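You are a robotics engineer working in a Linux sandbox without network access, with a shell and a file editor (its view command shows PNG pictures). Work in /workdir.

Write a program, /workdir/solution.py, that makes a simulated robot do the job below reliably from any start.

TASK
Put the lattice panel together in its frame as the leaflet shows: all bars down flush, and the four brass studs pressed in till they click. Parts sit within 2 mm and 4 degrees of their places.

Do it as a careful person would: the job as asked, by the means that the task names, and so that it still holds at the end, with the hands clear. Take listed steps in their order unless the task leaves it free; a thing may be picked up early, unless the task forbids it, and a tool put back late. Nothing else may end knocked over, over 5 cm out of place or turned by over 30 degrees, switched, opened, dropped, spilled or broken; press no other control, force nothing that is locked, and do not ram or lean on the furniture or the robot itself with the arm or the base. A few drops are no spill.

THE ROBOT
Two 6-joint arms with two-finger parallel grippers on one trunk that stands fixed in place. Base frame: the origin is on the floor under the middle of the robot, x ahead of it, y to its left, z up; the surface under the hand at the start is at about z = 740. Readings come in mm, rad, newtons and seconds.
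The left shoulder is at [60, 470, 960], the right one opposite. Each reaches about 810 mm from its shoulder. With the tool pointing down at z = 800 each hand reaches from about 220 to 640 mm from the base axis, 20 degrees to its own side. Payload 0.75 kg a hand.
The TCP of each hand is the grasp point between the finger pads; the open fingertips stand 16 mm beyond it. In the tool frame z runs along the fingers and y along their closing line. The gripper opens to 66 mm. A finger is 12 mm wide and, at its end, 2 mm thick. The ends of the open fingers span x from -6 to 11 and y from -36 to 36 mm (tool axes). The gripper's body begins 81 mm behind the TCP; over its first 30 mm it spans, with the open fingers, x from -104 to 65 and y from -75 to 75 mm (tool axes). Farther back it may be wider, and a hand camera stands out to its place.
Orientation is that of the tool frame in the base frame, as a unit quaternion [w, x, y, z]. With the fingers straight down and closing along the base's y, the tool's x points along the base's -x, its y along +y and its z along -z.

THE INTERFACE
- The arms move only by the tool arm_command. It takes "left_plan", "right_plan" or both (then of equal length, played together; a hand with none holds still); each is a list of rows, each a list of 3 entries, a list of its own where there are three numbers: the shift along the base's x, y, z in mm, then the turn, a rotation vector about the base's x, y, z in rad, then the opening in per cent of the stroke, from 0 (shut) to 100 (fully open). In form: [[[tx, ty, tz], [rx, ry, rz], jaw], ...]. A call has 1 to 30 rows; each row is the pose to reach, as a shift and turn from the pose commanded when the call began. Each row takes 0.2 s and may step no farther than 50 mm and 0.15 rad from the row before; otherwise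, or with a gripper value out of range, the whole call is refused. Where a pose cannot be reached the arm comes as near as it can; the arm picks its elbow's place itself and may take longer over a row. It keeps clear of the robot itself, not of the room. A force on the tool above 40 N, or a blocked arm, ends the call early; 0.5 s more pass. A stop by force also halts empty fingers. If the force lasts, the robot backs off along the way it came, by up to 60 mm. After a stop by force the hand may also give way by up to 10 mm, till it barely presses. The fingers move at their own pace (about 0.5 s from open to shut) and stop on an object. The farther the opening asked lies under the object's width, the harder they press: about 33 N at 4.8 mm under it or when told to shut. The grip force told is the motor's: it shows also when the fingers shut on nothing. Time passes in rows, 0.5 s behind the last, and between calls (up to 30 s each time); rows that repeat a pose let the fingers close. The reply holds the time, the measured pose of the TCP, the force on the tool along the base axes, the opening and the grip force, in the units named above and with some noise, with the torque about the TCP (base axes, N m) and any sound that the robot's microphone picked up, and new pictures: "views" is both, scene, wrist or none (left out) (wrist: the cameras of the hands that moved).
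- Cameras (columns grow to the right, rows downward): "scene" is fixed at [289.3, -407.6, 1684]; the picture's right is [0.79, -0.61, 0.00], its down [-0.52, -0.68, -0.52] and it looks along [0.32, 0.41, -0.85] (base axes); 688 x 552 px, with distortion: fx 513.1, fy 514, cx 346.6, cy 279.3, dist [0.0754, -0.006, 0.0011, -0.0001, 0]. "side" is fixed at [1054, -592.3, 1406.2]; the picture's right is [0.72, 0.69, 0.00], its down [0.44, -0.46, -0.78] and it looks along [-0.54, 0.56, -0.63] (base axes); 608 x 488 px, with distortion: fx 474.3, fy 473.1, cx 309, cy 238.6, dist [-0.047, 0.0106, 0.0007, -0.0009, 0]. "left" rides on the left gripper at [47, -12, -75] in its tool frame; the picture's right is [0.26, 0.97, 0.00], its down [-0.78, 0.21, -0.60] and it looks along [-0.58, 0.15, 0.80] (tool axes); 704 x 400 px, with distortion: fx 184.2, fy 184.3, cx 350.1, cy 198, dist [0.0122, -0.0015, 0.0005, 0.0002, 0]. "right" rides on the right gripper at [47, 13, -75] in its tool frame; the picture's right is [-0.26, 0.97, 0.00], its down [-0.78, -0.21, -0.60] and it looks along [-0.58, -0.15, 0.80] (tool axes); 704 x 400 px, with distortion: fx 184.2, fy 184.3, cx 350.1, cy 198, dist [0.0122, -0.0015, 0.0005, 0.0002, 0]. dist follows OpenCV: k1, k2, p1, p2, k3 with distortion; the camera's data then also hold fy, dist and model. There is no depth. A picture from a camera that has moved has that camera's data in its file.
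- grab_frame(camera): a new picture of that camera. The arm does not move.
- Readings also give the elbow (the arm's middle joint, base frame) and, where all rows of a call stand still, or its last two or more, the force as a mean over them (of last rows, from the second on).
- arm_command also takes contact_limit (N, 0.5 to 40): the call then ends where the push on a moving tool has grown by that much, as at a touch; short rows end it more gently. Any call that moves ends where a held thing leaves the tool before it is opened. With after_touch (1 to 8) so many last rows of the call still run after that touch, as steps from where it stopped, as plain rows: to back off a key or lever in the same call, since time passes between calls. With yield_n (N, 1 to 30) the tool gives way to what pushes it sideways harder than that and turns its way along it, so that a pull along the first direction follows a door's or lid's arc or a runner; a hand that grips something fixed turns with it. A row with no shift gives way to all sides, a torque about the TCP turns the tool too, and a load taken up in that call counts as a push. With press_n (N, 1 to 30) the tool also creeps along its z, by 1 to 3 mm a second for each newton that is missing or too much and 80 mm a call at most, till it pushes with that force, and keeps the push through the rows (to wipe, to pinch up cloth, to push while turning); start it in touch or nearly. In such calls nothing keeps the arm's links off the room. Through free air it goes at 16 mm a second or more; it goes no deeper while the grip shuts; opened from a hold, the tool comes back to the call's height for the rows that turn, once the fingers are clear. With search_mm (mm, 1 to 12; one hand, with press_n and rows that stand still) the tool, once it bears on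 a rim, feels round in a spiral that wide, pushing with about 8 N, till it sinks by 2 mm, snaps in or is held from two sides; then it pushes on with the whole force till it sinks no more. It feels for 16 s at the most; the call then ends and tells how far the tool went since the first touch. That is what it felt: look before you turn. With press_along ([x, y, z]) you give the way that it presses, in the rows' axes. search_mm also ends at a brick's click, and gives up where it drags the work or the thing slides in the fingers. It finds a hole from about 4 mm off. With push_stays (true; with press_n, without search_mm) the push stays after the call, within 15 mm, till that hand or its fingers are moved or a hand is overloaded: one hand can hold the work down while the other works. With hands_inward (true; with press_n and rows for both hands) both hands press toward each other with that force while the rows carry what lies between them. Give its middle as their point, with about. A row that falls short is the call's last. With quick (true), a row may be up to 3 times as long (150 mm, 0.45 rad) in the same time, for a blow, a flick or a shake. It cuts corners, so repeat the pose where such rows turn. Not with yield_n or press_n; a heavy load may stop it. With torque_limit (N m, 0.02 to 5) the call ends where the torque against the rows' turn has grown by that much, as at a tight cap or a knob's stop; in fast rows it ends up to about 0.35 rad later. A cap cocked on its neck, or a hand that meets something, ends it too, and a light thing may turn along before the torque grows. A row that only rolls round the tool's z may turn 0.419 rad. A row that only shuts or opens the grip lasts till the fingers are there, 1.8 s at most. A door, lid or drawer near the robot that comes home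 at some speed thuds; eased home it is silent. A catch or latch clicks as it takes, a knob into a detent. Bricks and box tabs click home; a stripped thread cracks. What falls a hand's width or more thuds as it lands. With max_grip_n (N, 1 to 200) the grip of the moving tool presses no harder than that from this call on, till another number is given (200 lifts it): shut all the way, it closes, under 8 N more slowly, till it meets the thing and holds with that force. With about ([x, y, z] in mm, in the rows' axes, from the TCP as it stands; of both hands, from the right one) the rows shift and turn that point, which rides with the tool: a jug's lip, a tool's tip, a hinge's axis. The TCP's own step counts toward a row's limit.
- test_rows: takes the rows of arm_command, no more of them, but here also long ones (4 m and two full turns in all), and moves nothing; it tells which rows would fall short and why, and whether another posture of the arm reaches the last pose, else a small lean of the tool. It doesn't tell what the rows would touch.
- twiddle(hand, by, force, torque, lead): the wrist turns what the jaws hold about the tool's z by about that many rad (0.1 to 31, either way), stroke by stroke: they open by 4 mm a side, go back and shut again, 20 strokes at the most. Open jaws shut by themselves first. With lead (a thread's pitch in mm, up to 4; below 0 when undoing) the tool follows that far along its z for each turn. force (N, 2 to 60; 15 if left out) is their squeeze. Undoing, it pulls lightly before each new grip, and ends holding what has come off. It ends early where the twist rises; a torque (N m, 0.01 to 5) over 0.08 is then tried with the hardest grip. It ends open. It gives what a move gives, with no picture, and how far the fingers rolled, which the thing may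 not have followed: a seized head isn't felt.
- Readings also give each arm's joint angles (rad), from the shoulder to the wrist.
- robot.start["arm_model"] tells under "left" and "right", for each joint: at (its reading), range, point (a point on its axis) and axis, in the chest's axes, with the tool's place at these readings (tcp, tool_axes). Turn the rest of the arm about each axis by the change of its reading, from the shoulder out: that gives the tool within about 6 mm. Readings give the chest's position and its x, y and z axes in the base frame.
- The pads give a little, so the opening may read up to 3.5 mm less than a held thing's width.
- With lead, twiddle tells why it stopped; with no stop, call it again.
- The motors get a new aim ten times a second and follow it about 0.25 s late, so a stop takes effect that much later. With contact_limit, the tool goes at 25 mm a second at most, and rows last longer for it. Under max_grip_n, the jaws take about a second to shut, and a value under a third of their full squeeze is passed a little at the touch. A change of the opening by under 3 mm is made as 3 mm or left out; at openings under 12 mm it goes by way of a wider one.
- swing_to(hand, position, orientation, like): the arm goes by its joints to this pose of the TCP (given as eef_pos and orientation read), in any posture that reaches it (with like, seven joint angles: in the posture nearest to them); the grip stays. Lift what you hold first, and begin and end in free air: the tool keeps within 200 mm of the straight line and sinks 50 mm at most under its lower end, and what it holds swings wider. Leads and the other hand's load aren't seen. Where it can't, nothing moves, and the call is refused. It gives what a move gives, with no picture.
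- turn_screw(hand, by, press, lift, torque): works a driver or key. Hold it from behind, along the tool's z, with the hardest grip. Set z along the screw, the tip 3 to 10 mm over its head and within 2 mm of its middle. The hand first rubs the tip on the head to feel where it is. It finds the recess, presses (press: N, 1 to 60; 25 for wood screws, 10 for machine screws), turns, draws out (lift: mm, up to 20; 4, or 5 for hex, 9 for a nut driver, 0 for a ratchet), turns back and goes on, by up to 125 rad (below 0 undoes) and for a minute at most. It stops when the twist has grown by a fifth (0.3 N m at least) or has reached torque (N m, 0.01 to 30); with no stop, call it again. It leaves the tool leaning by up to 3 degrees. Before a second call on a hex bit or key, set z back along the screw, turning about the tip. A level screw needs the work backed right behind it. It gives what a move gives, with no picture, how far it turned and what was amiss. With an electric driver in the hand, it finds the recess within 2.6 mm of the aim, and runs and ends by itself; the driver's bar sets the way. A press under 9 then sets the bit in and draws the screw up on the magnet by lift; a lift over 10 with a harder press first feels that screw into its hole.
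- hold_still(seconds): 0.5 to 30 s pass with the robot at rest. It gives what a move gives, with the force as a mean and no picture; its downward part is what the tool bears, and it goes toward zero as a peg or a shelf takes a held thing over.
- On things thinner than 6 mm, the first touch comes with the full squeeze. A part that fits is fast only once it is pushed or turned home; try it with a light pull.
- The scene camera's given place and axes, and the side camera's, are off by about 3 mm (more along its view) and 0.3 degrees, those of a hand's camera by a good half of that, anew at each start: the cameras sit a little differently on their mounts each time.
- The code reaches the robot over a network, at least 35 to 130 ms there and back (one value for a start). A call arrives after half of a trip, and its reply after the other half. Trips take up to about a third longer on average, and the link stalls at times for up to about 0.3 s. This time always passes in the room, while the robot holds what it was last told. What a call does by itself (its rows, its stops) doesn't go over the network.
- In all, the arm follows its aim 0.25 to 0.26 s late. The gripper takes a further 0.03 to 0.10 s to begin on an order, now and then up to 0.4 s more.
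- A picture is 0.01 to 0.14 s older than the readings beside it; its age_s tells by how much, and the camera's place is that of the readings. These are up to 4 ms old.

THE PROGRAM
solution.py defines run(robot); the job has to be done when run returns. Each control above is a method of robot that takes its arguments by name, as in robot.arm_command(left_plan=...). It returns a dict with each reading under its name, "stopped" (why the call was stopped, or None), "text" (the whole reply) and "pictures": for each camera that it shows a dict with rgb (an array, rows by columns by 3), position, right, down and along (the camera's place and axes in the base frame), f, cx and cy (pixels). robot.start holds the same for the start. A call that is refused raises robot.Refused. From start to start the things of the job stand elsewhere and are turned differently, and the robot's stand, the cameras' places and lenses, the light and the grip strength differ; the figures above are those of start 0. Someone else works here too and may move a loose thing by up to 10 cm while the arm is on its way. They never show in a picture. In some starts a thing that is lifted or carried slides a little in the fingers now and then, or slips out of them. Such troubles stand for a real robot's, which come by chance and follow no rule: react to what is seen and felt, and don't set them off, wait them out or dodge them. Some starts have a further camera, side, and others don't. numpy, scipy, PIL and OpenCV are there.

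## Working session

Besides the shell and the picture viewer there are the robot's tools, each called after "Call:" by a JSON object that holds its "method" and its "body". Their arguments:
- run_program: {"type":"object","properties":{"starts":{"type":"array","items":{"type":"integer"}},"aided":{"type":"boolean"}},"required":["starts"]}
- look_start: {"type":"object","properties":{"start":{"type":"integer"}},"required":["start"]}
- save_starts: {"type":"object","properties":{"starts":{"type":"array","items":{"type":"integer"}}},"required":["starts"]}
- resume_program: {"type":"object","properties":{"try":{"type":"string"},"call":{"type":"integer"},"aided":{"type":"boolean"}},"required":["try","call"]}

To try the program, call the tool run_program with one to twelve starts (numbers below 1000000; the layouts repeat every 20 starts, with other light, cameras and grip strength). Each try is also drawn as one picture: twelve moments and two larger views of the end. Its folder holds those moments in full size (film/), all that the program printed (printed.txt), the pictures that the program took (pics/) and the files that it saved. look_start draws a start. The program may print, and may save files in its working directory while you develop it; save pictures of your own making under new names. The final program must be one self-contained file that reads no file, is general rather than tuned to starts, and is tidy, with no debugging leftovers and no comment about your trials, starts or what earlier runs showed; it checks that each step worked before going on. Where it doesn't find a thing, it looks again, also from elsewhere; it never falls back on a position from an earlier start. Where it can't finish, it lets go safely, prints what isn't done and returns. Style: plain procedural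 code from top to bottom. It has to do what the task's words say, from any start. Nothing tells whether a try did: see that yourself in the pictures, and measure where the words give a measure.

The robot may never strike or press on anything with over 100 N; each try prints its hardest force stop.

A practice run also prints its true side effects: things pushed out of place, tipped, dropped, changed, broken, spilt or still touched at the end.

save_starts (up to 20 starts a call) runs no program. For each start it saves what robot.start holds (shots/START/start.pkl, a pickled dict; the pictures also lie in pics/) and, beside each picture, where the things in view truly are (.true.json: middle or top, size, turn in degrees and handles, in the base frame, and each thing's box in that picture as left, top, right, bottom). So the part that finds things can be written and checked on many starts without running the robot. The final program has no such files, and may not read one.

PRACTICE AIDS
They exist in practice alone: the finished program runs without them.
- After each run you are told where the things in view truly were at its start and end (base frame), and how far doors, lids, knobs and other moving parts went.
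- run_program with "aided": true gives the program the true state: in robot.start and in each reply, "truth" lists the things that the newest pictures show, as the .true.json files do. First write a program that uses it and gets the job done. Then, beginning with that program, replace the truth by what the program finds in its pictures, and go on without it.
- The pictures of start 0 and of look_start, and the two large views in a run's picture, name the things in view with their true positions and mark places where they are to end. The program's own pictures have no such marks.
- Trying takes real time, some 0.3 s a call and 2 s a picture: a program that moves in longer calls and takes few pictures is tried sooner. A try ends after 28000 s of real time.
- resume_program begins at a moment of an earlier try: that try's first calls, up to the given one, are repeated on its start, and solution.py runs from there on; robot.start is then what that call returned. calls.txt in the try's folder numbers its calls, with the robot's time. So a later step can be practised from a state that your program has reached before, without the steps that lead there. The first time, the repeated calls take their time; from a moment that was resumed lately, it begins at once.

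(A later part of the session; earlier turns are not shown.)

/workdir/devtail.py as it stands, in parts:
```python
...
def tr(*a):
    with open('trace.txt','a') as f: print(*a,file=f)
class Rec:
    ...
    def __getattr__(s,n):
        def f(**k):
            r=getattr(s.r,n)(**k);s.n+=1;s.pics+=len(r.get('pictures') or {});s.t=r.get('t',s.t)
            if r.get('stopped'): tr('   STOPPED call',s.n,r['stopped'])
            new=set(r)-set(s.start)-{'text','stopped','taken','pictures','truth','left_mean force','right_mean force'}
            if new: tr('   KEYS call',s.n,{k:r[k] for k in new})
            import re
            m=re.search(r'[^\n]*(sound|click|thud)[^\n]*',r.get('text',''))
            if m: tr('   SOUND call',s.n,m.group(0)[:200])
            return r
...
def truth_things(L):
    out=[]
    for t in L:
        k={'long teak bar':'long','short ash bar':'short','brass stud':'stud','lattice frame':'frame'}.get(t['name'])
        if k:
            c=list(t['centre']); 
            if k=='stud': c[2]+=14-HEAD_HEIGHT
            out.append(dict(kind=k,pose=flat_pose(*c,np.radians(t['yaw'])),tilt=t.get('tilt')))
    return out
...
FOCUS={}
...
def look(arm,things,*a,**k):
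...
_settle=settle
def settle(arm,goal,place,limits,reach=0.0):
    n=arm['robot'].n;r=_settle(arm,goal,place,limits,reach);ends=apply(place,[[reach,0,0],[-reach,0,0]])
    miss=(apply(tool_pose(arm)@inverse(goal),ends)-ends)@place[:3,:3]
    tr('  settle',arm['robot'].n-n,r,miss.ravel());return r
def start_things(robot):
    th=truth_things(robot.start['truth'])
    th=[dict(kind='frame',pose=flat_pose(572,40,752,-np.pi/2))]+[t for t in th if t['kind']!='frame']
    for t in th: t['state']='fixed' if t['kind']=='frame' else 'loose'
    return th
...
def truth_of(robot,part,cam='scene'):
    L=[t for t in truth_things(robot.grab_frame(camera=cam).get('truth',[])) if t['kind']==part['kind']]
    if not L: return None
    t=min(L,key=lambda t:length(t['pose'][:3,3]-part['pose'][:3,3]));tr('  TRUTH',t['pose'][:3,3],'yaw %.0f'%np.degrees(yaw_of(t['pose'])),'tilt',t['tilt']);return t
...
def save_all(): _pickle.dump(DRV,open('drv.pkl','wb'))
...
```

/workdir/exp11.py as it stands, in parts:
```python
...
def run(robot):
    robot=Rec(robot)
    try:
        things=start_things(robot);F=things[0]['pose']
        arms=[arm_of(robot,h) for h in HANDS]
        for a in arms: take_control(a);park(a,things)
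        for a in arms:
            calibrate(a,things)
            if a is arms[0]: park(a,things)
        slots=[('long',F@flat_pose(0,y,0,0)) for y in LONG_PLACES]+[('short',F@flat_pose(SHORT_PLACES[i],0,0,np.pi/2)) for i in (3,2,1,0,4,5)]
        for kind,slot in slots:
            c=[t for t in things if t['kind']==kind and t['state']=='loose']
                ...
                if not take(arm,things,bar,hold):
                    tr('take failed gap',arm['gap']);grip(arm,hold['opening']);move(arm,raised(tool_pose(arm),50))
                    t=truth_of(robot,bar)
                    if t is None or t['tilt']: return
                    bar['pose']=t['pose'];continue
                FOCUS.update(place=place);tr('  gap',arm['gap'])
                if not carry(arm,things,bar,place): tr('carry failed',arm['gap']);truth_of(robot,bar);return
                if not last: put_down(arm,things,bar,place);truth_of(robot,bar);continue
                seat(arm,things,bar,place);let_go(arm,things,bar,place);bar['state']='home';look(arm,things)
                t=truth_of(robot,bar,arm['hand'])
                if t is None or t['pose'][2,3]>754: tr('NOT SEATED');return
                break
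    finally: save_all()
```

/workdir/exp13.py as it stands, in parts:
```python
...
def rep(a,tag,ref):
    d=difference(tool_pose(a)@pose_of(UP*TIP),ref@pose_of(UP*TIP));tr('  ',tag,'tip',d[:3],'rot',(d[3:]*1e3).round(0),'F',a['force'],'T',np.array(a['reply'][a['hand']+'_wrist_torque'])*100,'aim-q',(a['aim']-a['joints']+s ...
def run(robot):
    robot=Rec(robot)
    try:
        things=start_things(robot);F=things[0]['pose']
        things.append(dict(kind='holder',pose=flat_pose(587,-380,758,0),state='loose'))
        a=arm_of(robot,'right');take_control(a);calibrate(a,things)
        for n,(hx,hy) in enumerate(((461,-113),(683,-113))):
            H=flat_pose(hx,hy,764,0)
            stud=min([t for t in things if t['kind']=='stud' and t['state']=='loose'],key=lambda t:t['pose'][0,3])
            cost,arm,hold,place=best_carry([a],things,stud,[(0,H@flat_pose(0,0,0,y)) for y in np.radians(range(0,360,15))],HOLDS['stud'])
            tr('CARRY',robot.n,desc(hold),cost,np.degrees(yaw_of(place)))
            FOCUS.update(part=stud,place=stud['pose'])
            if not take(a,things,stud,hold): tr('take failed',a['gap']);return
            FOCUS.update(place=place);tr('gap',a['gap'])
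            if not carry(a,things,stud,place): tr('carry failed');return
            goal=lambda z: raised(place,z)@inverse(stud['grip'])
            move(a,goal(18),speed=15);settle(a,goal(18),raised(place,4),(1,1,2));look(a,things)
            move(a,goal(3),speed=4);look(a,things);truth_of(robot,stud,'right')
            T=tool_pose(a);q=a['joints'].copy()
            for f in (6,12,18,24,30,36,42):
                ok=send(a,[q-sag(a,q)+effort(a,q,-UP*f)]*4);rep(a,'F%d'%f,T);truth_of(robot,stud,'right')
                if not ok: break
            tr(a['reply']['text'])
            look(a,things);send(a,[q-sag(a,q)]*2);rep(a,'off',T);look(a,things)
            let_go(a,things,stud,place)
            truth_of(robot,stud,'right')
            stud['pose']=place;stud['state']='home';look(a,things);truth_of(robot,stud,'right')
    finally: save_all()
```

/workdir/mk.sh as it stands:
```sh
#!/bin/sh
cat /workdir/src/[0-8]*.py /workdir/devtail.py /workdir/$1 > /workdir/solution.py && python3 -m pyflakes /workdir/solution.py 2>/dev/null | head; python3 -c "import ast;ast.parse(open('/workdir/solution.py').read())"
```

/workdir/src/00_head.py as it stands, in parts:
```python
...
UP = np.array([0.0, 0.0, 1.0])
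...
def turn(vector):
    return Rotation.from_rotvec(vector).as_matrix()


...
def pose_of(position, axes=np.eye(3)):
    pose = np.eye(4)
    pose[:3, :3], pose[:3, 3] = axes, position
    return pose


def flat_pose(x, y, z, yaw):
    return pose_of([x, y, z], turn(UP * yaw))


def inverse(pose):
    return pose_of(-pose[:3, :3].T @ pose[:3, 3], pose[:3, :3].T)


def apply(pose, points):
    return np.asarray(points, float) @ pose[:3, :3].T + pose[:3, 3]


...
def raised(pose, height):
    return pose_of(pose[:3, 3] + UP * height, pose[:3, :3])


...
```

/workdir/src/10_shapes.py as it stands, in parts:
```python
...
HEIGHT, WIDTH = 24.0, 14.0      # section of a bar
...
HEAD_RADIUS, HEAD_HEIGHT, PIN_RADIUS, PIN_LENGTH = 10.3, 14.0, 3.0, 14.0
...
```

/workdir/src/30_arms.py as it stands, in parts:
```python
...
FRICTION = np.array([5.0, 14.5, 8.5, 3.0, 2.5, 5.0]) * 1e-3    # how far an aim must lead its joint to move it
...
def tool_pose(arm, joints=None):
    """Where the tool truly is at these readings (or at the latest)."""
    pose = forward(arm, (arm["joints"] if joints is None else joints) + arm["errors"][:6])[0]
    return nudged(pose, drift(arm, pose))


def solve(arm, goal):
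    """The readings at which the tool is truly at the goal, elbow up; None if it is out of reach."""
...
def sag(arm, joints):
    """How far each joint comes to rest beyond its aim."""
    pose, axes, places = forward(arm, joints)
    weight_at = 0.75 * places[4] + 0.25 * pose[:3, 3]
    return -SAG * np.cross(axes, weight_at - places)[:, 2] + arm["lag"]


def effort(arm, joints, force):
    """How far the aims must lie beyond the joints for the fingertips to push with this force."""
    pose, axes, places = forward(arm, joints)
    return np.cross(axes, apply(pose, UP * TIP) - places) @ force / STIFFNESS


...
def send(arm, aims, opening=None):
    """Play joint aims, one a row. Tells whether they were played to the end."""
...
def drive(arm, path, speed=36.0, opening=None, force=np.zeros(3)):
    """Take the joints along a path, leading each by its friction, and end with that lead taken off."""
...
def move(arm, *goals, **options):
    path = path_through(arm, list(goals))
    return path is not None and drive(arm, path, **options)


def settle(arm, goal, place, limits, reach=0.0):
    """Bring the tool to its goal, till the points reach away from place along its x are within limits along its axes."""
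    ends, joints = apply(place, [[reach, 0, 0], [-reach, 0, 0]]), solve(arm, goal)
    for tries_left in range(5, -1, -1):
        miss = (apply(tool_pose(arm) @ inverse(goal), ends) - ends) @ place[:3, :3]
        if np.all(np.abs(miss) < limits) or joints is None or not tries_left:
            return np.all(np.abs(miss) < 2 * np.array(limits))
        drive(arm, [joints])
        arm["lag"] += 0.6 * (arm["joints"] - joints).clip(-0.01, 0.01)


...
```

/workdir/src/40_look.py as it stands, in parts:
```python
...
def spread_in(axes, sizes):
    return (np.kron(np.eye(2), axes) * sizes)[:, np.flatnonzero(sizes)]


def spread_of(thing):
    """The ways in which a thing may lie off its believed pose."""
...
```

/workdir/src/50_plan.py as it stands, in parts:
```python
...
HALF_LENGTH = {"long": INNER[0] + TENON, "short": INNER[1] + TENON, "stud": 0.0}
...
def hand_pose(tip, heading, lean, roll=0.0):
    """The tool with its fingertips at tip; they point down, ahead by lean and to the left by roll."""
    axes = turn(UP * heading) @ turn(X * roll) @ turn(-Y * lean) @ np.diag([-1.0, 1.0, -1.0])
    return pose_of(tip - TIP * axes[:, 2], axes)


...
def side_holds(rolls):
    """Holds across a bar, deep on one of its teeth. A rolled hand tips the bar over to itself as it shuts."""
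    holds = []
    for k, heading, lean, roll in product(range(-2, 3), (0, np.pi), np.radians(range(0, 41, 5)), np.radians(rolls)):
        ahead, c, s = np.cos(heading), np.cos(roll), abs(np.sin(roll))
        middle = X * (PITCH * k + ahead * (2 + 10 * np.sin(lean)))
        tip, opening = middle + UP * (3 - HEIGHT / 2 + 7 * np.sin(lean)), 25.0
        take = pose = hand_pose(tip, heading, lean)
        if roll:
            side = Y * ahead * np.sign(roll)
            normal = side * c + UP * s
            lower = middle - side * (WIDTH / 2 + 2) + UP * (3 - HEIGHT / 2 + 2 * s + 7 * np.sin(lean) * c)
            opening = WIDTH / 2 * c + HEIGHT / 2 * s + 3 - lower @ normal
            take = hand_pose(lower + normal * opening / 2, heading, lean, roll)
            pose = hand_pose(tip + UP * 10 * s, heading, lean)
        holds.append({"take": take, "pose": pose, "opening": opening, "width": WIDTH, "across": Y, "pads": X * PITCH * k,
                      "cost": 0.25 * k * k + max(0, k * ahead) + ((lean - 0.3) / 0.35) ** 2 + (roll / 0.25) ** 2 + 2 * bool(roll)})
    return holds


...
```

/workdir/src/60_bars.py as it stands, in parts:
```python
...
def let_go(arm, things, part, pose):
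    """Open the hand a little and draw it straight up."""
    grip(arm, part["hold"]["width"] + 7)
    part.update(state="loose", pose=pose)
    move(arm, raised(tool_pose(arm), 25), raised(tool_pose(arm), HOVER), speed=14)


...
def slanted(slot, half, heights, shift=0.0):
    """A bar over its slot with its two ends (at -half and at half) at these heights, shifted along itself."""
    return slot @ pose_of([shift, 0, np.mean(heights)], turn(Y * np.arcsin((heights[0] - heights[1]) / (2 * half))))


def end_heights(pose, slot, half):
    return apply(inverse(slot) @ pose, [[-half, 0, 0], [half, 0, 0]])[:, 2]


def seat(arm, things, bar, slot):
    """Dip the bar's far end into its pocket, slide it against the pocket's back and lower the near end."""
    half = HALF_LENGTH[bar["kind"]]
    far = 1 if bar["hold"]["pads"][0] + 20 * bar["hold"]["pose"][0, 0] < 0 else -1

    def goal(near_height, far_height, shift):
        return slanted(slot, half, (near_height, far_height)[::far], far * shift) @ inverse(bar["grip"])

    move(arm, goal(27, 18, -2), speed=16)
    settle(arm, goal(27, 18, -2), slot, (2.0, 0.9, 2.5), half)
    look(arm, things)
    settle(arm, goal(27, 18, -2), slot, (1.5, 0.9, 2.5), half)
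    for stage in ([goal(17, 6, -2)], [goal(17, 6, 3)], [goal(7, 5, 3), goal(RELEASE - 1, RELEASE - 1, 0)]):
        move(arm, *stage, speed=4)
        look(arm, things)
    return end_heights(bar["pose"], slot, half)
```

```bash
cd /workdir; grep -v "^left_\|^right_\|^chest" runs/017_start1/trace.txt | cut -c1-220
```

```text
   KEYS call 2 {"right joints allow a turn about the tool's z of": [2.793, -3.142]}
travel True
  look 3 r m0.85/1492 shift 1.5 18 F [-3.7 -3.6 -1.5]
   KEYS call 4 {"right joints allow a turn about the tool's z of": [4.014, -1.92]}
travel True
  look 5 r m0.88/740 shift 1.1 5 F [-8.5 -5.7 -0.5]
   KEYS call 6 {"right joints allow a turn about the tool's z of": [2.269, -3.665]}
travel True
  look 7 r m0.88/1538 shift 0.4 2 F [-2.1 -2.6 -1.8]
CARRY 7 tooth k=0 lean=15 head=140 3.1151810847566828 -105.00000000000001
   KEYS call 8 {"right joints allow a turn about the tool's z of": [4.014, -2.094]}
  look 9 r m0.92/824 shift 0.7 1 | m1.00/28 x 0.6 y [-0.1 -0.1] z [0. 0.] F [-4.  -1.1 -0.7]
   KEYS call 10 {"right joints allow a turn about the tool's z of": [4.014, -2.094]}
   KEYS call 11 {"right joints allow a turn about the tool's z of": [4.014, -2.094]}
   KEYS call 12 {"right joints allow a turn about the tool's z of": [4.014, -2.094]}
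  settle 2 True [-0.5 -0.7  1.5 -0.5 -0.7  1.5]
   KEYS call 13 {"right joints allow a turn about the tool's z of": [4.014, -1.92]}
   KEYS call 14 {"right joints allow a turn about the tool's z of": [4.014, -1.92]}
  settle 1 True [ 0.5 -0.6 -0.9  0.5 -0.6 -0.9]
   KEYS call 15 {"right joints allow a turn about the tool's z of": [4.014, -1.92]}
   KEYS call 16 {"right joints allow a turn about the tool's z of": [4.014, -2.094]}
gap 19.3
   KEYS call 17 {"right joints allow a turn about the tool's z of": [2.793, -3.142]}
  look 18 r m0.85/1609 shift 0.3 1 held m1.00/20 grip p [1.3 0.  0.3] r [-0.  2. -0.] | m1.00/20 x 1.4 y [-1.5 -1.5] z [54.1 54.1] F [ 0.2  0.  -0.8]
   KEYS call 19 {"right joints allow a turn about the tool's z of": [2.793, -3.142]}
   KEYS call 20 {"right joints allow a turn about the tool's z of": [2.793, -3.142]}
  settle 1 True [ 0.4 -0.1 -1.2  0.4 -0.1 -1.2]
  look 21 r m0.83/1356 shift 0.2 1 held m0.90/20 grip p [ 1.2 -0.   0.5] r [-0.  3.  0.] | m0.90/20 x 0.3 y [-0.1 -0.1] z [16.9 16.9] F [ 2.9  2.2 -0.7]
   KEYS call 22 {"right joints allow a turn about the tool's z of": [2.793, -3.142]}
  look 23 r m0.82/1294 shift 0.5 2 held m0.71/21 grip p [ 1.5 -0.   0.1] r [0. 3. 0.] | m0.71/21 x 0.2 y [-0.2 -0.2] z [1.7 1.7] F [-2.2 -1.7 -1.9]
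  TRUTH [ 460. -114.  766.] yaw -105 tilt 0
   KEYS call 25 {"right joints allow a turn about the tool's z of": [2.793, -3.142]}
   F6 tip [-0.5 -0.7 -0.3] rot [-4.  3.  0.] F [1.8 0.8 1.4] T [ 1. -1. -4.] aim-q [-0.1 12.1  8.   3.3  4.9 -0.6]
  TRUTH [ 460. -114.  766.] yaw -105 tilt 0
   KEYS call 27 {"right joints allow a turn about the tool's z of": [2.793, -3.142]}
   F12 tip [-0.6 -1.  -1. ] rot [-3.  5. -1.] F [0.9 1.5 5.5] T [ 15. -24.  -3.] aim-q [ 1.2 23.1 16.   1.9 14.1  1.3]
  TRUTH [ 460. -114.  765.] yaw -105 tilt 0
   KEYS call 29 {"right joints allow a turn about the tool's z of": [2.793, -3.142]}
   F18 tip [-0.8 -1.3 -1.3] rot [-4.  6. -1.] F [ 5.8  5.3 11.8] T [ 8. -5. -1.] aim-q [ 1.2 35.  23.7  4.3 22.5  1.3]
  TRUTH [ 459. -114.  765.] yaw -104 tilt 0
   KEYS call 31 {"right joints allow a turn about the tool's z of": [2.793, -3.142]}
   F24 tip [-0.9 -1.2 -1.3] rot [-3.  7. -3.] F [ 6.5  6.3 15.6] T [ 17. -20.   0.] aim-q [ 1.6 47.2 31.8  4.3 31.2  1.2]
  TRUTH [ 459. -114.  765.] yaw -103 tilt 1
   KEYS call 33 {"right joints allow a turn about the tool's z of": [2.793, -3.142]}
   F30 tip [-1.8 -1.7 -3. ] rot [-4. 13. -5.] F [10.7  7.  17.7] T [ 15. -32.  14.] aim-q [ 2.  56.5 40.1  2.7 37.9  1.3]
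  TRUTH [ 460. -114.  765.] yaw -101 tilt 1
   KEYS call 35 {"right joints allow a turn about the tool's z of": [2.793, -3.142]}
   F36 tip [-2.2 -2.1 -4. ] rot [-6. 15. -5.] F [ 9.5  8.7 22.5] T [ 22. -28.   5.] aim-q [ 2.  67.  48.2  5.1 45.2  1.3]
  TRUTH [ 460. -114.  765.] yaw -101 tilt 2
   KEYS call 37 {"right joints allow a turn about the tool's z of": [2.793, -3.142]}
   F42 tip [-2.5 -2.2 -4.1] rot [-6. 16. -6.] F [10.5  8.9 25.2] T [ 23. -52.  -2.] aim-q [ 2.  79.1 56.   6.3 53.8  1.5]
  TRUTH [ 460. -114.  765.] yaw -101 tilt 2
t: 44.0
right joints allow a turn about the tool's z of: [2.793, -3.142]
  look 39 r m0.82/1260 shift 0.5 1 held m0.76/17 grip p [4.3 0.  2.5] r [0. 4. 0.] | m0.76/17 x 1.1 y [-0.3 -0.3] z [0.7 0.7] F [10.5  8.9 25.2]
   KEYS call 40 {"right joints allow a turn about the tool's z of": [2.793, -3.142]}
   off tip [-1.1 -1.2 -2.8] rot [-6. 14. -4.] F [-3.6 -2.3 -0.3] T [ 6. -3. -7.] aim-q [  1.5  -6.8   4.9  -6.1 -12.8   2.7]
  look 41 r m0.82/1273 shift 0.5 2 held m0.76/17 grip p [4.3 0.  2.8] r [0. 4. 0.] | m0.76/17 x 0.1 y [0.1 0.1] z [1.8 1.8] F [-3.6 -2.3 -0.3]
   KEYS call 42 {"right joints allow a turn about the tool's z of": [2.793, -3.142]}
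   KEYS call 43 {"right joints allow a turn about the tool's z of": [2.793, -3.142]}
  TRUTH [ 460. -113.  766.] yaw -101 tilt 0
  look 45 r m0.85/1521 shift 0.4 1 | m0.96/28 x -0.3 y [0.2 0.2] z [0. 0.] F [ 5.3  5.1 -0.9]
  TRUTH [ 460. -113.  766.] yaw -101 tilt 0
CARRY 46 tooth k=0 lean=45 head=60 6.480588416302517 -45.00000000000002
   KEYS call 47 {"right joints allow a turn about the tool's z of": [1.047, -4.887]}
  look 48 r m0.85/747 shift 0.6 3 | m0.97/35 x -0.5 y [0.3 0.3] z [0. 0.] F [ 0.  -0.3  0.1]
   KEYS call 49 {"right joints allow a turn about the tool's z of": [0.873, -5.061]}
   KEYS call 50 {"right joints allow a turn about the tool's z of": [0.873, -5.061]}
   KEYS call 51 {"right joints allow a turn about the tool's z of": [0.873, -5.061]}
  settle 2 True [ 0.8 -0.6  0.4  0.8 -0.6  0.4]
   KEYS call 52 {"right joints allow a turn about the tool's z of": [0.873, -5.236]}
   KEYS call 53 {"right joints allow a turn about the tool's z of": [0.873, -5.236]}
  settle 1 True [ 0.  -0.1 -1.1  0.  -0.1 -1.1]
   KEYS call 54 {"right joints allow a turn about the tool's z of": [0.873, -5.236]}
   KEYS call 55 {"right joints allow a turn about the tool's z of": [0.873, -5.061]}
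gap 19.6
   KEYS call 56 {"right joints allow a turn about the tool's z of": [2.443, -3.665]}
  look 57 r m0.89/896 shift 0.9 1 held m0.60/25 grip p [ 1.1 -0.2 -0.3] r [-0.  2. -0.] | m0.60/25 x -0.2 y [1.2 1.2] z [56.7 56.7] F [-4.6 -4.1  0. ]
   KEYS call 58 {"right joints allow a turn about the tool's z of": [2.269, -3.665]}
   KEYS call 59 {"right joints allow a turn about the tool's z of": [2.269, -3.665]}
  settle 1 True [-0.6  0.7 -1.1 -0.6  0.7 -1.1]
  look 60 r m0.83/1050 shift 0.8 1 held m0.78/27 grip p [ 1.1 -0.1  0.3] r [ 0.  9. -0.] | m0.78/27 x -0.1 y [-0.2 -0.2] z [17. 17.] F [ 7.   4.9 -1.7]
   KEYS call 61 {"right joints allow a turn about the tool's z of": [2.269, -3.665]}
  look 62 r m0.88/988 shift 0.9 1 held m0.19/16 grip p [ 1.1 -0.1  0.3] r [ 0.  9. -0.] | m0.19/16 x -0.2 y [-1. -1.] z [3.8 3.8] F [-9.3 -5.4  0.8]
  TRUTH [ 682. -114.  769.] yaw -46 tilt 1
   KEYS call 64 {"right joints allow a turn about the tool's z of": [2.269, -3.665]}
   F6 tip [-0.4 -1.1 -1.1] rot [  9.   7. -14.] F [11.7  6.7  1. ] T [-5. -9.  1.] aim-q [  1.   16.1  10.   21.8  16.4 -13.9]
  TRUTH [ 681. -114.  766.] yaw -46 tilt 3
   KEYS call 66 {"right joints allow a turn about the tool's z of": [2.269, -3.665]}
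   F12 tip [-0.5 -1.3 -1.6] rot [ 28.  26. -25.] F [4.  1.6 7. ] T [ 21. -37.   4.] aim-q [ 5.5 29.6 32.7  2.8 25.   5.3]
  TRUTH [ 681. -115.  766.] yaw -47 tilt 4
   KEYS call 68 {"right joints allow a turn about the tool's z of": [2.269, -3.665]}
   F18 tip [-2.7 -1.6 -3.4] rot [ 33.  41. -35.] F [13.4  7.9 11. ] T [  1. -37.  12.] aim-q [ 4.8 46.  43.5 15.1 33.9  2.9]
  TRUTH [ 682. -114.  765.] yaw -34 tilt 2
   KEYS call 70 {"right joints allow a turn about the tool's z of": [2.269, -3.665]}
   F24 tip [-3.6 -1.8 -3.6] rot [ 40.  49. -43.] F [15.6  7.1 16.4] T [ 11. -66.  33.] aim-q [ 5.3 64.3 53.  30.1 49.5 -0.5]
  TRUTH [ 682. -115.  766.] yaw -33 tilt 4
   KEYS call 72 {"right joints allow a turn about the tool's z of": [2.269, -3.665]}
   F30 tip [-5.  -2.1 -3.9] rot [ 53.  66. -56.] F [11.1  5.4 20.8] T [ 20. -79.  26.] aim-q [ 7.  81.1 68.7 28.9 56.2  3.3]
  TRUTH [ 681. -115.  766.] yaw -33 tilt 6
   KEYS call 74 {"right joints allow a turn about the tool's z of": [2.269, -3.665]}
   F36 tip [-5.2 -2.3 -4.2] rot [ 58.  71. -60.] F [21.  11.9 27.5] T [-19. -71.  33.] aim-q [ 8.  97.4 80.7 45.  73.4  4.9]
  TRUTH [ 681. -115.  766.] yaw -33 tilt 6
   STOPPED call 76 stopped in row 3 (right hand): the force on the tool passed its limit at 48 N (the readings are from after the stop); the commanded pose is now the measured one
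   KEYS call 76 {'stops so far': '1, the hardest at 48 N', "right joints allow a turn about the tool's z of": [2.269, -3.665], 'stopped in row 3 (right hand)': 'the force on the tool passed its limit at 48 N (the reading
   KEYS call 77 {'stops so far': '1, the hardest at 48 N'}
   F42 tip [-5.2 -2.5 -3.4] rot [ 69.  76. -66.] F [ 6.   4.1 -1.6] T [-7.  8. -8.] aim-q [ 0.1 -0.   0.1  0.   0.   0. ]
  TRUTH [ 682. -115.  766.] yaw -33 tilt 5
t: 82.4
right joints allow a turn about the tool's z of: [2.269, -3.665]
stops so far: 1, the hardest at 48 N
stopped in row 3 (right hand): the force on the tool passed its limit at 48 N (the readings are from after the stop); the commanded pose is now the measured one
  look 79 r m0.85/1030 shift 0.9 3 held m0.29/17 grip p [ 1.1 -0.1  0.3] r [ 0.  9. -0.] | m0.29/17 x -2.8 y [-6.3 -6.3] z [0.9 0.9] F [ 6.   4.1 -1.6]
   KEYS call 80 {'stops so far': '1, the hardest at 48 N', "right joints allow a turn about the tool's z of": [2.269, -3.665]}
   off tip [-0.8  1.   2. ] rot [ 5.  8. -6.] F [-0.4  0.1  0.7] T [-3. 14. -7.] aim-q [ -0.8   2.9   6.1 -12.5 -14.2   1.8]
  look 81 r m0.85/1001 shift 1.7 4 held m0.12/16 grip p [ 1.1 -0.1  0.3] r [ 0.  9. -0.] | m0.12/16 x -0.8 y [-1. -1.] z [6.4 6.4] F [-0.4  0.1  0.7]
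   KEYS call 82 {'stops so far': '1, the hardest at 48 N', "right joints allow a turn about the tool's z of": [2.269, -3.665]}
   KEYS call 83 {'stops so far': '1, the hardest at 48 N', "right joints allow a turn about the tool's z of": [2.443, -3.665]}
  TRUTH [ 684. -113.  766.] yaw -28 tilt 0
  look 85 r m0.90/934 shift 0.7 2 | m0.66/35 x 0.2 y [0.3 0.3] z [0. 0.] F [ 8.   4.7 -1.7]
  TRUTH [ 684. -113.  766.] yaw -28 tilt 0
```

```bash
cd /workdir; python3 - <<'E'
p='devtail.py';s=open(p).read()
s=s.replace("new=set(r)-set(s.start)-{'text','stopped','taken','pictures','truth','left_mean force','right_mean force'}","new={k for k in set(r)-set(s.start)-{'text','stopped','taken','pictures','truth','left_mean force','right_mean force'} if 'allow a turn' not in k and not k.startswith('stop')}")
open(p,'w').write(s)
p='exp13.py';s=open(p).read()
a=s.index("            move(a,goal(18)")
s=s[:a]+'''            move(a,goal(18),speed=15);settle(a,goal(18),raised(place,4),(1,1,2))
            move(a,goal(3),speed=4);let_go(a,things,stud,raised(place,2));look(a,things);truth_of(robot,stud,'right')
            ray=H[:3,3]-a['points'][1];heading=np.arctan2(ray[1],ray[0]);lean=np.radians((10,44)[n])
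            T=hand_pose(stud['pose'][:3,3]+UP*14,heading,lean)@pose_of([-7,0,0])
            move(a,raised(T,40),raised(T,4),speed=15,opening=0);settle(a,raised(T,4),H,(1,1,2));look(a,things);move(a,raised(T,-1),speed=3);rep(a,'touch',T)
            q=solve(a,raised(T,-1))
            for f in (6,12,16,20,24,28,32,36,40):
                e=effort(a,q,-UP*f);lead=FRICTION*(e/FRICTION).clip(-1,1)
                ok=send(a,[q-sag(a,q)+e+lead]*3);rep(a,'F%d'%f,T)
                if 'click' in a['reply']['text']: tr(a['reply']['text']);break
                if not ok: break
            look(a,things);truth_of(robot,stud,'right');send(a,[q-sag(a,q)]*2);rep(a,'off',T)
            move(a,raised(T,50),opening=30);stud['pose']=place;stud['state']='home';look(a,things);truth_of(robot,stud,'right')
    finally: save_all()
'''
open(p,'w').write(s)
E
./mk.sh exp13.py
```

```text
(no output)
```

Call:
{"method": "run_program", "body": {"starts": [1], "aided": true}}

```text
start 1: the program ran to its end; ended at 97 s after 76 calls; force stops 0; side effects: none; picture: runs/018_start1/film.png
truly, at the start (base frame, mm): long teak bar middle [537.0, -182.0, 752.0], turned -2.0 degrees; long teak bar middle [616.0, -230.0, 752.0], turned -4.0 degrees; long teak bar middle [568.0, -280.0, 752.0], turned -3.0 degrees; long teak bar middle [611.0, -327.0, 752.0], turned 3.0 degrees; short ash bar middle [385.0, 338.0, 752.0], turned -121.0 degrees; short ash bar middle [513.0, 415.0, 752.0], turned -84.0 degrees; short ash bar middle [573.0, 403.0, 752.0], turned -89.0 degrees; short ash bar middle [610.0, 363.0, 752.0], turned -91.0 degrees; short ash bar middle [647.0, 366.0, 752.0], turned -88.0 degrees; short ash bar middle [710.0, 386.0, 752.0], turned -103.0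 degrees; brass stud middle [509.0, -380.0, 758.0], turned -90.0 degrees; brass stud middle [561.0, -380.0, 758.0], turned -90.0 degrees; brass stud middle [613.0, -380.0, 758.0], turned -90.0 degrees; brass stud middle [665.0, -380.0, 758.0], turned -90.0 degrees; lattice frame middle [572.0, 40.0, 752.0], turned -90.0 degrees
truly, at the end (base frame, mm): long teak bar middle [537.0, -182.0, 752.0], turned -2.0 degrees; long teak bar middle [616.0, -230.0, 752.0], turned -4.0 degrees; long teak bar middle [568.0, -280.0, 752.0], turned -3.0 degrees; long teak bar middle [611.0, -327.0, 752.0], turned 3.0 degrees; short ash bar middle [385.0, 338.0, 752.0], turned -121.0 degrees; short ash bar middle [513.0, 415.0, 752.0], turned -84.0 degrees; short ash bar middle [573.0, 403.0, 752.0], turned -89.0 degrees; short ash bar middle [610.0, 363.0, 752.0], turned -91.0 degrees; short ash bar middle [647.0, 366.0, 752.0], turned -88.0 degrees; short ash bar middle [710.0, 386.0, 752.0], turned -103.0 degrees; brass stud middle [462.0, -113.0, 764.0], turned -103.0 degrees; brass stud middle [684.0, -112.0, 764.0], turned -15.0 degrees; brass stud middle [613.0, -380.0, 758.0], turned -90.0 degrees; brass stud middle [665.0, -380.0, 758.0], turned -90.0 degrees; lattice frame middle [572.0, 40.0, 752.0], turned -90.0 degrees; leaflet middle [841.0, 40.0, 873.0], turned -90.0 degrees
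```

```bash
cd /workdir; grep -v "^left_\|^right_\|^chest" runs/018_start1/trace.txt | cut -c1-220 | tail -n +8
```

```text
  look 9 r m0.94/827 shift 0.8 1 | m1.00/28 x 0.5 y [-0.1 -0.1] z [0. 0.] F [ 0.1  0.  -0.3]
  settle 2 True [-0.2  0.4 -0.4 -0.2  0.4 -0.4]
  settle 0 True [ 1.1 -0.9 -0.6  1.1 -0.9 -0.6]
gap 19.3
  look 17 r m0.85/1606 shift 0.1 1 held m1.00/21 grip p [ 1.7 -0.  -0. ] r [-0.  1. -0.] | m1.00/21 x 2.2 y [-2.5 -2.5] z [55.4 55.4] F [-5.9 -5.  -0.6]
  settle 1 True [ 0.4 -0.1 -0.6  0.4 -0.1 -0.6]
  look 23 r m0.84/1536 shift 0.1 1 | m0.96/28 x 0.2 y [-0.4 -0.4] z [2. 2.] F [ 2.5  3.2 -1.1]
  TRUTH [ 461. -113.  766.] yaw -104 tilt 0
  settle 0 True [-0.7 -0.2 -1.5 -0.7 -0.2 -1.5]
  look 26 r m0.85/1642 shift 0.2 1 | m1.00/27 x 0.2 y [-0.5 -0.5] z [2. 2.] F [-0.4 -0.3  0.4]
   touch tip [ 0.3  0.5 -1. ] rot [ 1. -2.  3.] F [0.4 0.7 1.8] T [0. 5. 0.] aim-q [-0.5 -0.2  0.2  0.4  2.4  2.3]
   F6 tip [ 0.   0.2 -1.2] rot [ 0. -2.  3.] F [ 5.1  5.  11. ] T [-6. 12. -2.] aim-q [-0.5 24.7 14.6 -1.1 11.7  2.3]
   F12 tip [-1.3 -0.1 -1.8] rot [-3.  2.  4.] F [ 0.8  1.1 14.8] T [11. -7. -1.] aim-q [-1.7 38.6 22.8 -3.4 13.8  1.8]
   KEYS call 30 {'heard': 'snap'}
   F16 tip [-1.3 -0.5 -2.8] rot [-6.  2.  5.] F [ 4.4  4.1 17.7] T [-5. 13.  4.] aim-q [-1.8 45.1 27.6 -2.6 18.6  2. ]
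   F20 tip [-1.5 -0.5 -3. ] rot [-9. -1.  9.] F [ 4.3  4.1 20.2] T [ 7. -7.  4.] aim-q [-3.8 53.1 32.8  1.9 22.6  0.5]
   F24 tip [-1.4 -0.4 -3. ] rot [-9. -0.  5.] F [ 1.8  2.3 23.4] T [ 14. -19.  11.] aim-q [-3.7 61.  38.7  1.  26.7 -2.9]
   F28 tip [-1.4 -0.7 -3. ] rot [-8.  1.  5.] F [ 4.   4.  24.4] T [ 15. -30.  -5.] aim-q [-2.6 69.2 43.8 -2.2 30.6 -0.7]
   F32 tip [-1.4 -0.7 -3.1] rot [-8.  2.  5.] F [ 5.3  4.3 27.9] T [ 10. -24.  -2.] aim-q [-2.6 77.  49.6 -2.9 34.3 -0.7]
   F36 tip [-1.4 -0.7 -3.2] rot [-8.  2.  5.] F [ 6.7  6.6 31.8] T [ 14. -13.   0.] aim-q [-2.6 85.1 54.9 -3.6 38.6 -0.8]
   F40 tip [-1.4 -0.6 -3.1] rot [-11.  -1.   9.] F [ 8.   7.3 36.6] T [ 11. -11.   4.] aim-q [-4.3 93.4 60.1  0.9 43.  -0.8]
  look 37 r m0.87/1586 shift 0.2 1 | m1.00/25 x 0.8 y [-1. -1.] z [2. 2.] F [ 8.   7.3 36.6]
  TRUTH [ 460. -113.  764.] yaw -103 tilt 1
   off tip [-1.5 -0.1 -2.6] rot [-6. -2.  5.] F [5.7 3.9 0.1] T [-15.   3.   7.] aim-q [-3.4 -0.8 -4.6  6.2  2.3 -1.1]
  look 41 r m0.86/1486 shift 0.4 2 | m1.00/26 x 0.0 y [-0.1 -0.1] z [0. 0.] F [-4.8 -3.8 -0.7]
  TRUTH [ 460. -113.  764.] yaw -104 tilt 0
CARRY 42 tooth k=0 lean=45 head=60 6.488529089928436 -15.000000000000002
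  look 44 r m0.91/746 shift 0.4 2 | m0.97/37 x -0.5 y [0. 0.] z [0. 0.] F [-0.5  0.2 -2.1]
  settle 1 True [ 1.1 -0.9 -1.4  1.1 -0.9 -1.4]
  settle 0 True [-0.7 -0.4 -1.2 -0.7 -0.4 -1.2]
gap 19.6
  look 51 r m0.76/816 shift 1.0 2 held m0.81/26 grip p [ 0.9 -0.2  0.4] r [ 0.  5. -0.] | m0.81/26 x 0.6 y [-0.9 -0.9] z [55.2 55.2] F [-6.  -2.   0.5]
  settle 0 True [-0.3 -0.5  1.6 -0.3 -0.5  1.6]
  look 56 r m0.78/832 shift 0.2 1 | m0.97/36 x -0.9 y [-1.1 -1.1] z [2. 2.] F [-8.  -3.9 -1. ]
  TRUTH [ 682. -114.  766.] yaw -15 tilt 0
  settle 1 True [-0.6 -0.7 -1.3 -0.6 -0.7 -1.3]
  look 60 r m0.86/897 shift 0.2 0 | m0.76/29 x -1.3 y [-1.1 -1.1] z [2. 2.] F [ 2.6  2.8 -0.7]
   touch tip [0.5 0.3 0.3] rot [ 6. -4. -1.] F [-1.5 -1.   1.2] T [ 4. -8. -3.] aim-q [ 0.5  2.2 -3.4 -4.3  7.6  1.4]
   F6 tip [-0.7 -0.3 -0.6] rot [-3. -0.  1.] F [9.7 5.8 9.7] T [  0. -20.   7.] aim-q [-0.6 34.5 14.3  2.8 27.6 -1.3]
   KEYS call 63 {'heard': 'snap'}
   F12 tip [-4.5 -2.2 -4.1] rot [-12.  23.  -0.] F [-2.5 -1.  16.8] T [ 13. -20.   2.] aim-q [-0.4 52.6 23.  -2.6 27.9 -1.3]
   F16 tip [-5.7 -3.2 -5.9] rot [-22.  26.   3.] F [ 8.5  4.1 19.1] T [  6. -14.   5.] aim-q [-1.1 64.1 26.4  4.2 40.8 -1.8]
   F20 tip [-8.5 -4.8 -8.8] rot [-28.  42.   3.] F [-5.1 -3.5 25.1] T [ 23. -36.  -1.] aim-q [-0.3 75.8 30.3 -2.6 43.1  2.4]
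   F24 tip [-8.7 -4.9 -8.9] rot [-30.  43.   4.] F [ 7.   3.5 26.5] T [ 18. -27.   1.] aim-q [-0.6 87.  38.1 -1.4 57.3  2.5]
   F28 tip [-14.   -7.8 -16.4] rot [-46.  72.   4.] F [-0.8 -0.2 32.2] T [ 18. -23.  -6.] aim-q [-0.7 94.9 41.1 -2.4 47.7  2.1]
   F32 tip [-14.2  -7.7 -16.3] rot [-46.  74.   3.] F [-1.7 -2.5 33. ] T [ 28. -45.  -4.] aim-q [ -0.7 105.8  49.6  -4.8  62.    2.4]
   F36 tip [-14.4  -7.7 -16.2] rot [-54.  71.   8.] F [-2.2 -1.4 34.7] T [ 38. -71.   4.] aim-q [ -2.4 116.4  58.9   5.5  75.1   0.8]
   F40 tip [-14.9  -8.  -16.2] rot [-53.  77.   4.] F [ 4.8  3.7 36.9] T [ 39. -85.   8.] aim-q [ -2.  127.4  69.1   2.   83.5  -1.2]
  look 71 r m0.85/950 shift 0.6 2 | m0.00/0 x -1.3 y [-1.1 -1.1] z [2. 2.] F [ 4.8  3.7 36.9]
  TRUTH [ 683. -113.  764.] yaw -15 tilt 0
   off tip [-12.1  -6.1 -15.3] rot [-27.  49.   3.] F [-28.1 -15.3   5. ] T [-7.  5. -8.] aim-q [  0.6   5.3 -33.6 -10.6 -29.5  11.4]
  look 75 r m0.85/831 shift 1.3 4 | m0.94/35 x -0.1 y [0.1 0.1] z [0. 0.] F [ 8.4  4.  -1.9]
  TRUTH [ 684. -112.  764.] yaw -15 tilt 0
```

```bash
cd /workdir; python3 - <<'E'
p='src/30_arms.py';s=open(p).read()
s=s.replace("def settle(arm, goal, place, limits, reach=0.0):","def settle(arm, goal, place, limits, reach=0.0, **options):").replace("        drive(arm, [joints])\n","        drive(arm, [joints], **options)\n")
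open(p,'w').write(s)
p='devtail.py';s=open(p).read()
s=s.replace("def settle(arm,goal,place,limits,reach=0.0):","def settle(arm,goal,place,limits,reach=0.0,**k):").replace("_settle(arm,goal,place,limits,reach)","_settle(arm,goal,place,limits,reach,**k)").replace("c[2]+=14-HEAD_HEIGHT","c[2]+=0")
s+='''
_refit=refit
def refit(camera,things,thing,guesses,spread,*a,**k):
    r=_refit(camera,things,thing,guesses,spread,*a,**k)
    s='  refit m%.2f/%d'%(r['match'],r['seen'])
    if FOCUS:
        P=FOCUS['place'];h=HALF_LENGTH[r['kind']];e=apply(inverse(P)@r['pose'],[[-h,0,0],[h,0,0]]);s+=' x %.1f y %s z %s'%(e[:,0].mean(),e[:,1],e[:,2])
    tr(s);return r
_move=move
def move(arm,*g,**k):
    r=_move(arm,*g,**k)
    if FOCUS and FOCUS['part']['state']=='held' and 'force' in k:
        t=FOCUS['part'];P=FOCUS['place'];h=HALF_LENGTH[t['kind']];e=apply(inverse(P)@tool_pose(arm)@t['grip'],[[-h,0,0],[h,0,0]]);tr('  moved',r,'x %.1f y %s z %s'%(e[:,0].mean(),e[:,1],e[:,2]))
    elif not r: tr('  MOVE FAILED')
    return r
'''
open(p,'w').write(s)
p='src/50_plan.py';s=open(p).read()
s=s.replace("((lean - 0.3) / 0.35) ** 2","((lean - 0.3) / 0.3) ** 2")
open(p,'w').write(s)
p='src/60_bars.py';s=open(p).read()
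a=s.index("def seat(")
s=s[:a]+'''def dip(arm, bar, slot, aside):
    """Dip the bar's far end into its pocket, slide it against the pocket's back and lower the near end."""
    half = HALF_LENGTH[bar["kind"]]
    far = 1 if bar["hold"]["pads"][0] + 20 * bar["hold"]["pose"][0, 0] < 0 else -1
    slot, short_of = slot @ pose_of(Y * aside), -2.2 if bar["kind"] == "long" else -0.8
    push = 1.2 * far * slot[:3, 0]

    def goal(near_height, far_height, shift):
        return slanted(slot, half, (near_height, far_height)[::far], far * shift) @ inverse(bar["grip"])

    move(arm, goal(27, 17, short_of), speed=16)
    settle(arm, goal(27, 17, short_of), slot, (1.3, 0.9, 3), half)
    move(arm, goal(19, 2, short_of), speed=5, force=0 * push)
    move(arm, goal(18, 1, 0), speed=2, force=push)
    shift = far * (inverse(slot) @ tool_pose(arm) @ bar["grip"])[0, 3]
    settle(arm, goal(18, 1, shift), slot @ pose_of(-far * half * X), (9, 1.0, 5), force=push)
    move(arm, goal(1, 1, shift), speed=5, force=push)


def pivoted(arm, part, angle):
    """The held part's pose if it has turned between the pads."""
    pads = apply(part["grip"], part["hold"]["pads"])
    return tool_pose(arm) @ pose_of(pads, turn(Y * angle)) @ pose_of(-pads) @ part["grip"]


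def check_grip(arm, things, part):
    """See how the held part sits in the fingers after a touch that may have turned it."""
    camera = look(arm, things)
    found = refit(camera, things, part, [pivoted(arm, part, angle) for angle in (0, -0.03, 0.03, -0.065, 0.065)], spread_of(part))
    if found["match"] > 0.4:
        part.update(pose=found["pose"], grip=inverse(tool_pose(arm)) @ found["pose"])


def seat(arm, things, bar, slot):
    """Lower the held bar into its slot. Tells whether both ends went in."""
    for aside in (0, 0, 0.8, -0.8):
        dip(arm, bar, slot, aside)
        check_grip(arm, things, bar)
        if arm["gap"] < 4 or end_heights(bar["pose"], slot, HALF_LENGTH[bar["kind"]]).max() < 8:
            return arm["gap"] > 4
        move(arm, raised(tool_pose(arm), 22), speed=12)
    return False


def inspect(camera, things, bar, slot):
    """The heights of the two ends of a bar that lies in or on its slot; None if it is not seen there."""
    half = HALF_LENGTH[bar["kind"]]
    guesses = [slanted(slot, half, heights) for heights in product((0, HEIGHT / 2), repeat=2)]
    found = refit(camera, things, bar, guesses, spread_in(slot[:3, :3], (0.8, 0.6, 2, 0, 0.015, 0.004)))
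    if found["match"] < 0.45:
        return None
    bar["pose"] = found["pose"]
    return end_heights(bar["pose"], slot, half)
'''
open(p,'w').write(s)
p='exp11.py';s=open(p).read()
s=s.replace("seat(arm,things,bar,place);let_go(arm,things,bar,place);bar['state']='home';look(arm,things)","tr('seat',seat(arm,things,bar,place));let_go(arm,things,bar,place);bar['state']='home';inspect(look(arm,things),things,bar,place);bar['pose']=place")
s=s.replace("things=start_things(robot);","things=start_things(robot);things.append(dict(kind='holder',pose=flat_pose(587,-380,758,0),state='loose'));")
open(p,'w').write(s)
E
sed -i 's/c\[2\]+=14-HEAD_HEIGHT/pass/' dev.py
./mk.sh exp11.py
```

```text
(no output)
```

Call:
{"method": "run_program", "body": {"starts": [1], "aided": true}}

```text
start 1: the program ran to its end; ended at 232 s after 159 calls; force stops 0; side effects: none; picture: runs/019_start1/film.png
truly, at the start (base frame, mm): long teak bar middle [537.0, -182.0, 752.0], turned -2.0 degrees; long teak bar middle [616.0, -230.0, 752.0], turned -4.0 degrees; long teak bar middle [568.0, -280.0, 752.0], turned -3.0 degrees; long teak bar middle [611.0, -327.0, 752.0], turned 3.0 degrees; short ash bar middle [385.0, 338.0, 752.0], turned -121.0 degrees; short ash bar middle [513.0, 415.0, 752.0], turned -84.0 degrees; short ash bar middle [573.0, 403.0, 752.0], turned -89.0 degrees; short ash bar middle [610.0, 363.0, 752.0], turned -91.0 degrees; short ash bar middle [647.0, 366.0, 752.0], turned -88.0 degrees; short ash bar middle [710.0, 386.0, 752.0], turned -103.0 degrees; brass stud middle [509.0, -380.0, 758.0], turned -90.0 degrees; brass stud middle [561.0, -380.0, 758.0], turned -90.0 degrees; brass stud middle [613.0, -380.0, 758.0],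 turned -90.0 degrees; brass stud middle [665.0, -380.0, 758.0], turned -90.0 degrees; lattice frame middle [572.0, 40.0, 752.0], turned -90.0 degrees
truly, at the end (base frame, mm): long teak bar middle [510.0, 41.0, 752.0], turned 90.0 degrees; long teak bar middle [551.0, 41.0, 752.0], turned 90.0 degrees; long teak bar middle [635.0, 40.0, 752.0], turned 90.0 degrees; long teak bar middle [611.0, -327.0, 752.0], turned 3.0 degrees; short ash bar middle [576.0, 23.0, 769.0], turned -180.0 degrees; short ash bar middle [513.0, 415.0, 752.0], turned -84.0 degrees; short ash bar middle [573.0, 403.0, 752.0], turned -89.0 degrees; short ash bar middle [610.0, 363.0, 752.0], turned -91.0 degrees; short ash bar middle [647.0, 366.0, 752.0], turned -88.0 degrees; short ash bar middle [710.0, 386.0, 752.0], turned -103.0 degrees; brass stud middle [509.0, -380.0, 758.0], turned -90.0 degrees; brass stud middle [561.0, -380.0, 758.0], turned -90.0 degrees; brass stud middle [613.0, -380.0, 758.0], turned -90.0 degrees; brass stud middle [665.0, -380.0, 758.0], turned -90.0 degrees; lattice frame middle [573.0, 40.0, 752.0], turned -90.0 degrees; leaflet middle [841.0, 40.0, 873.0], turned -90.0 degrees
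```

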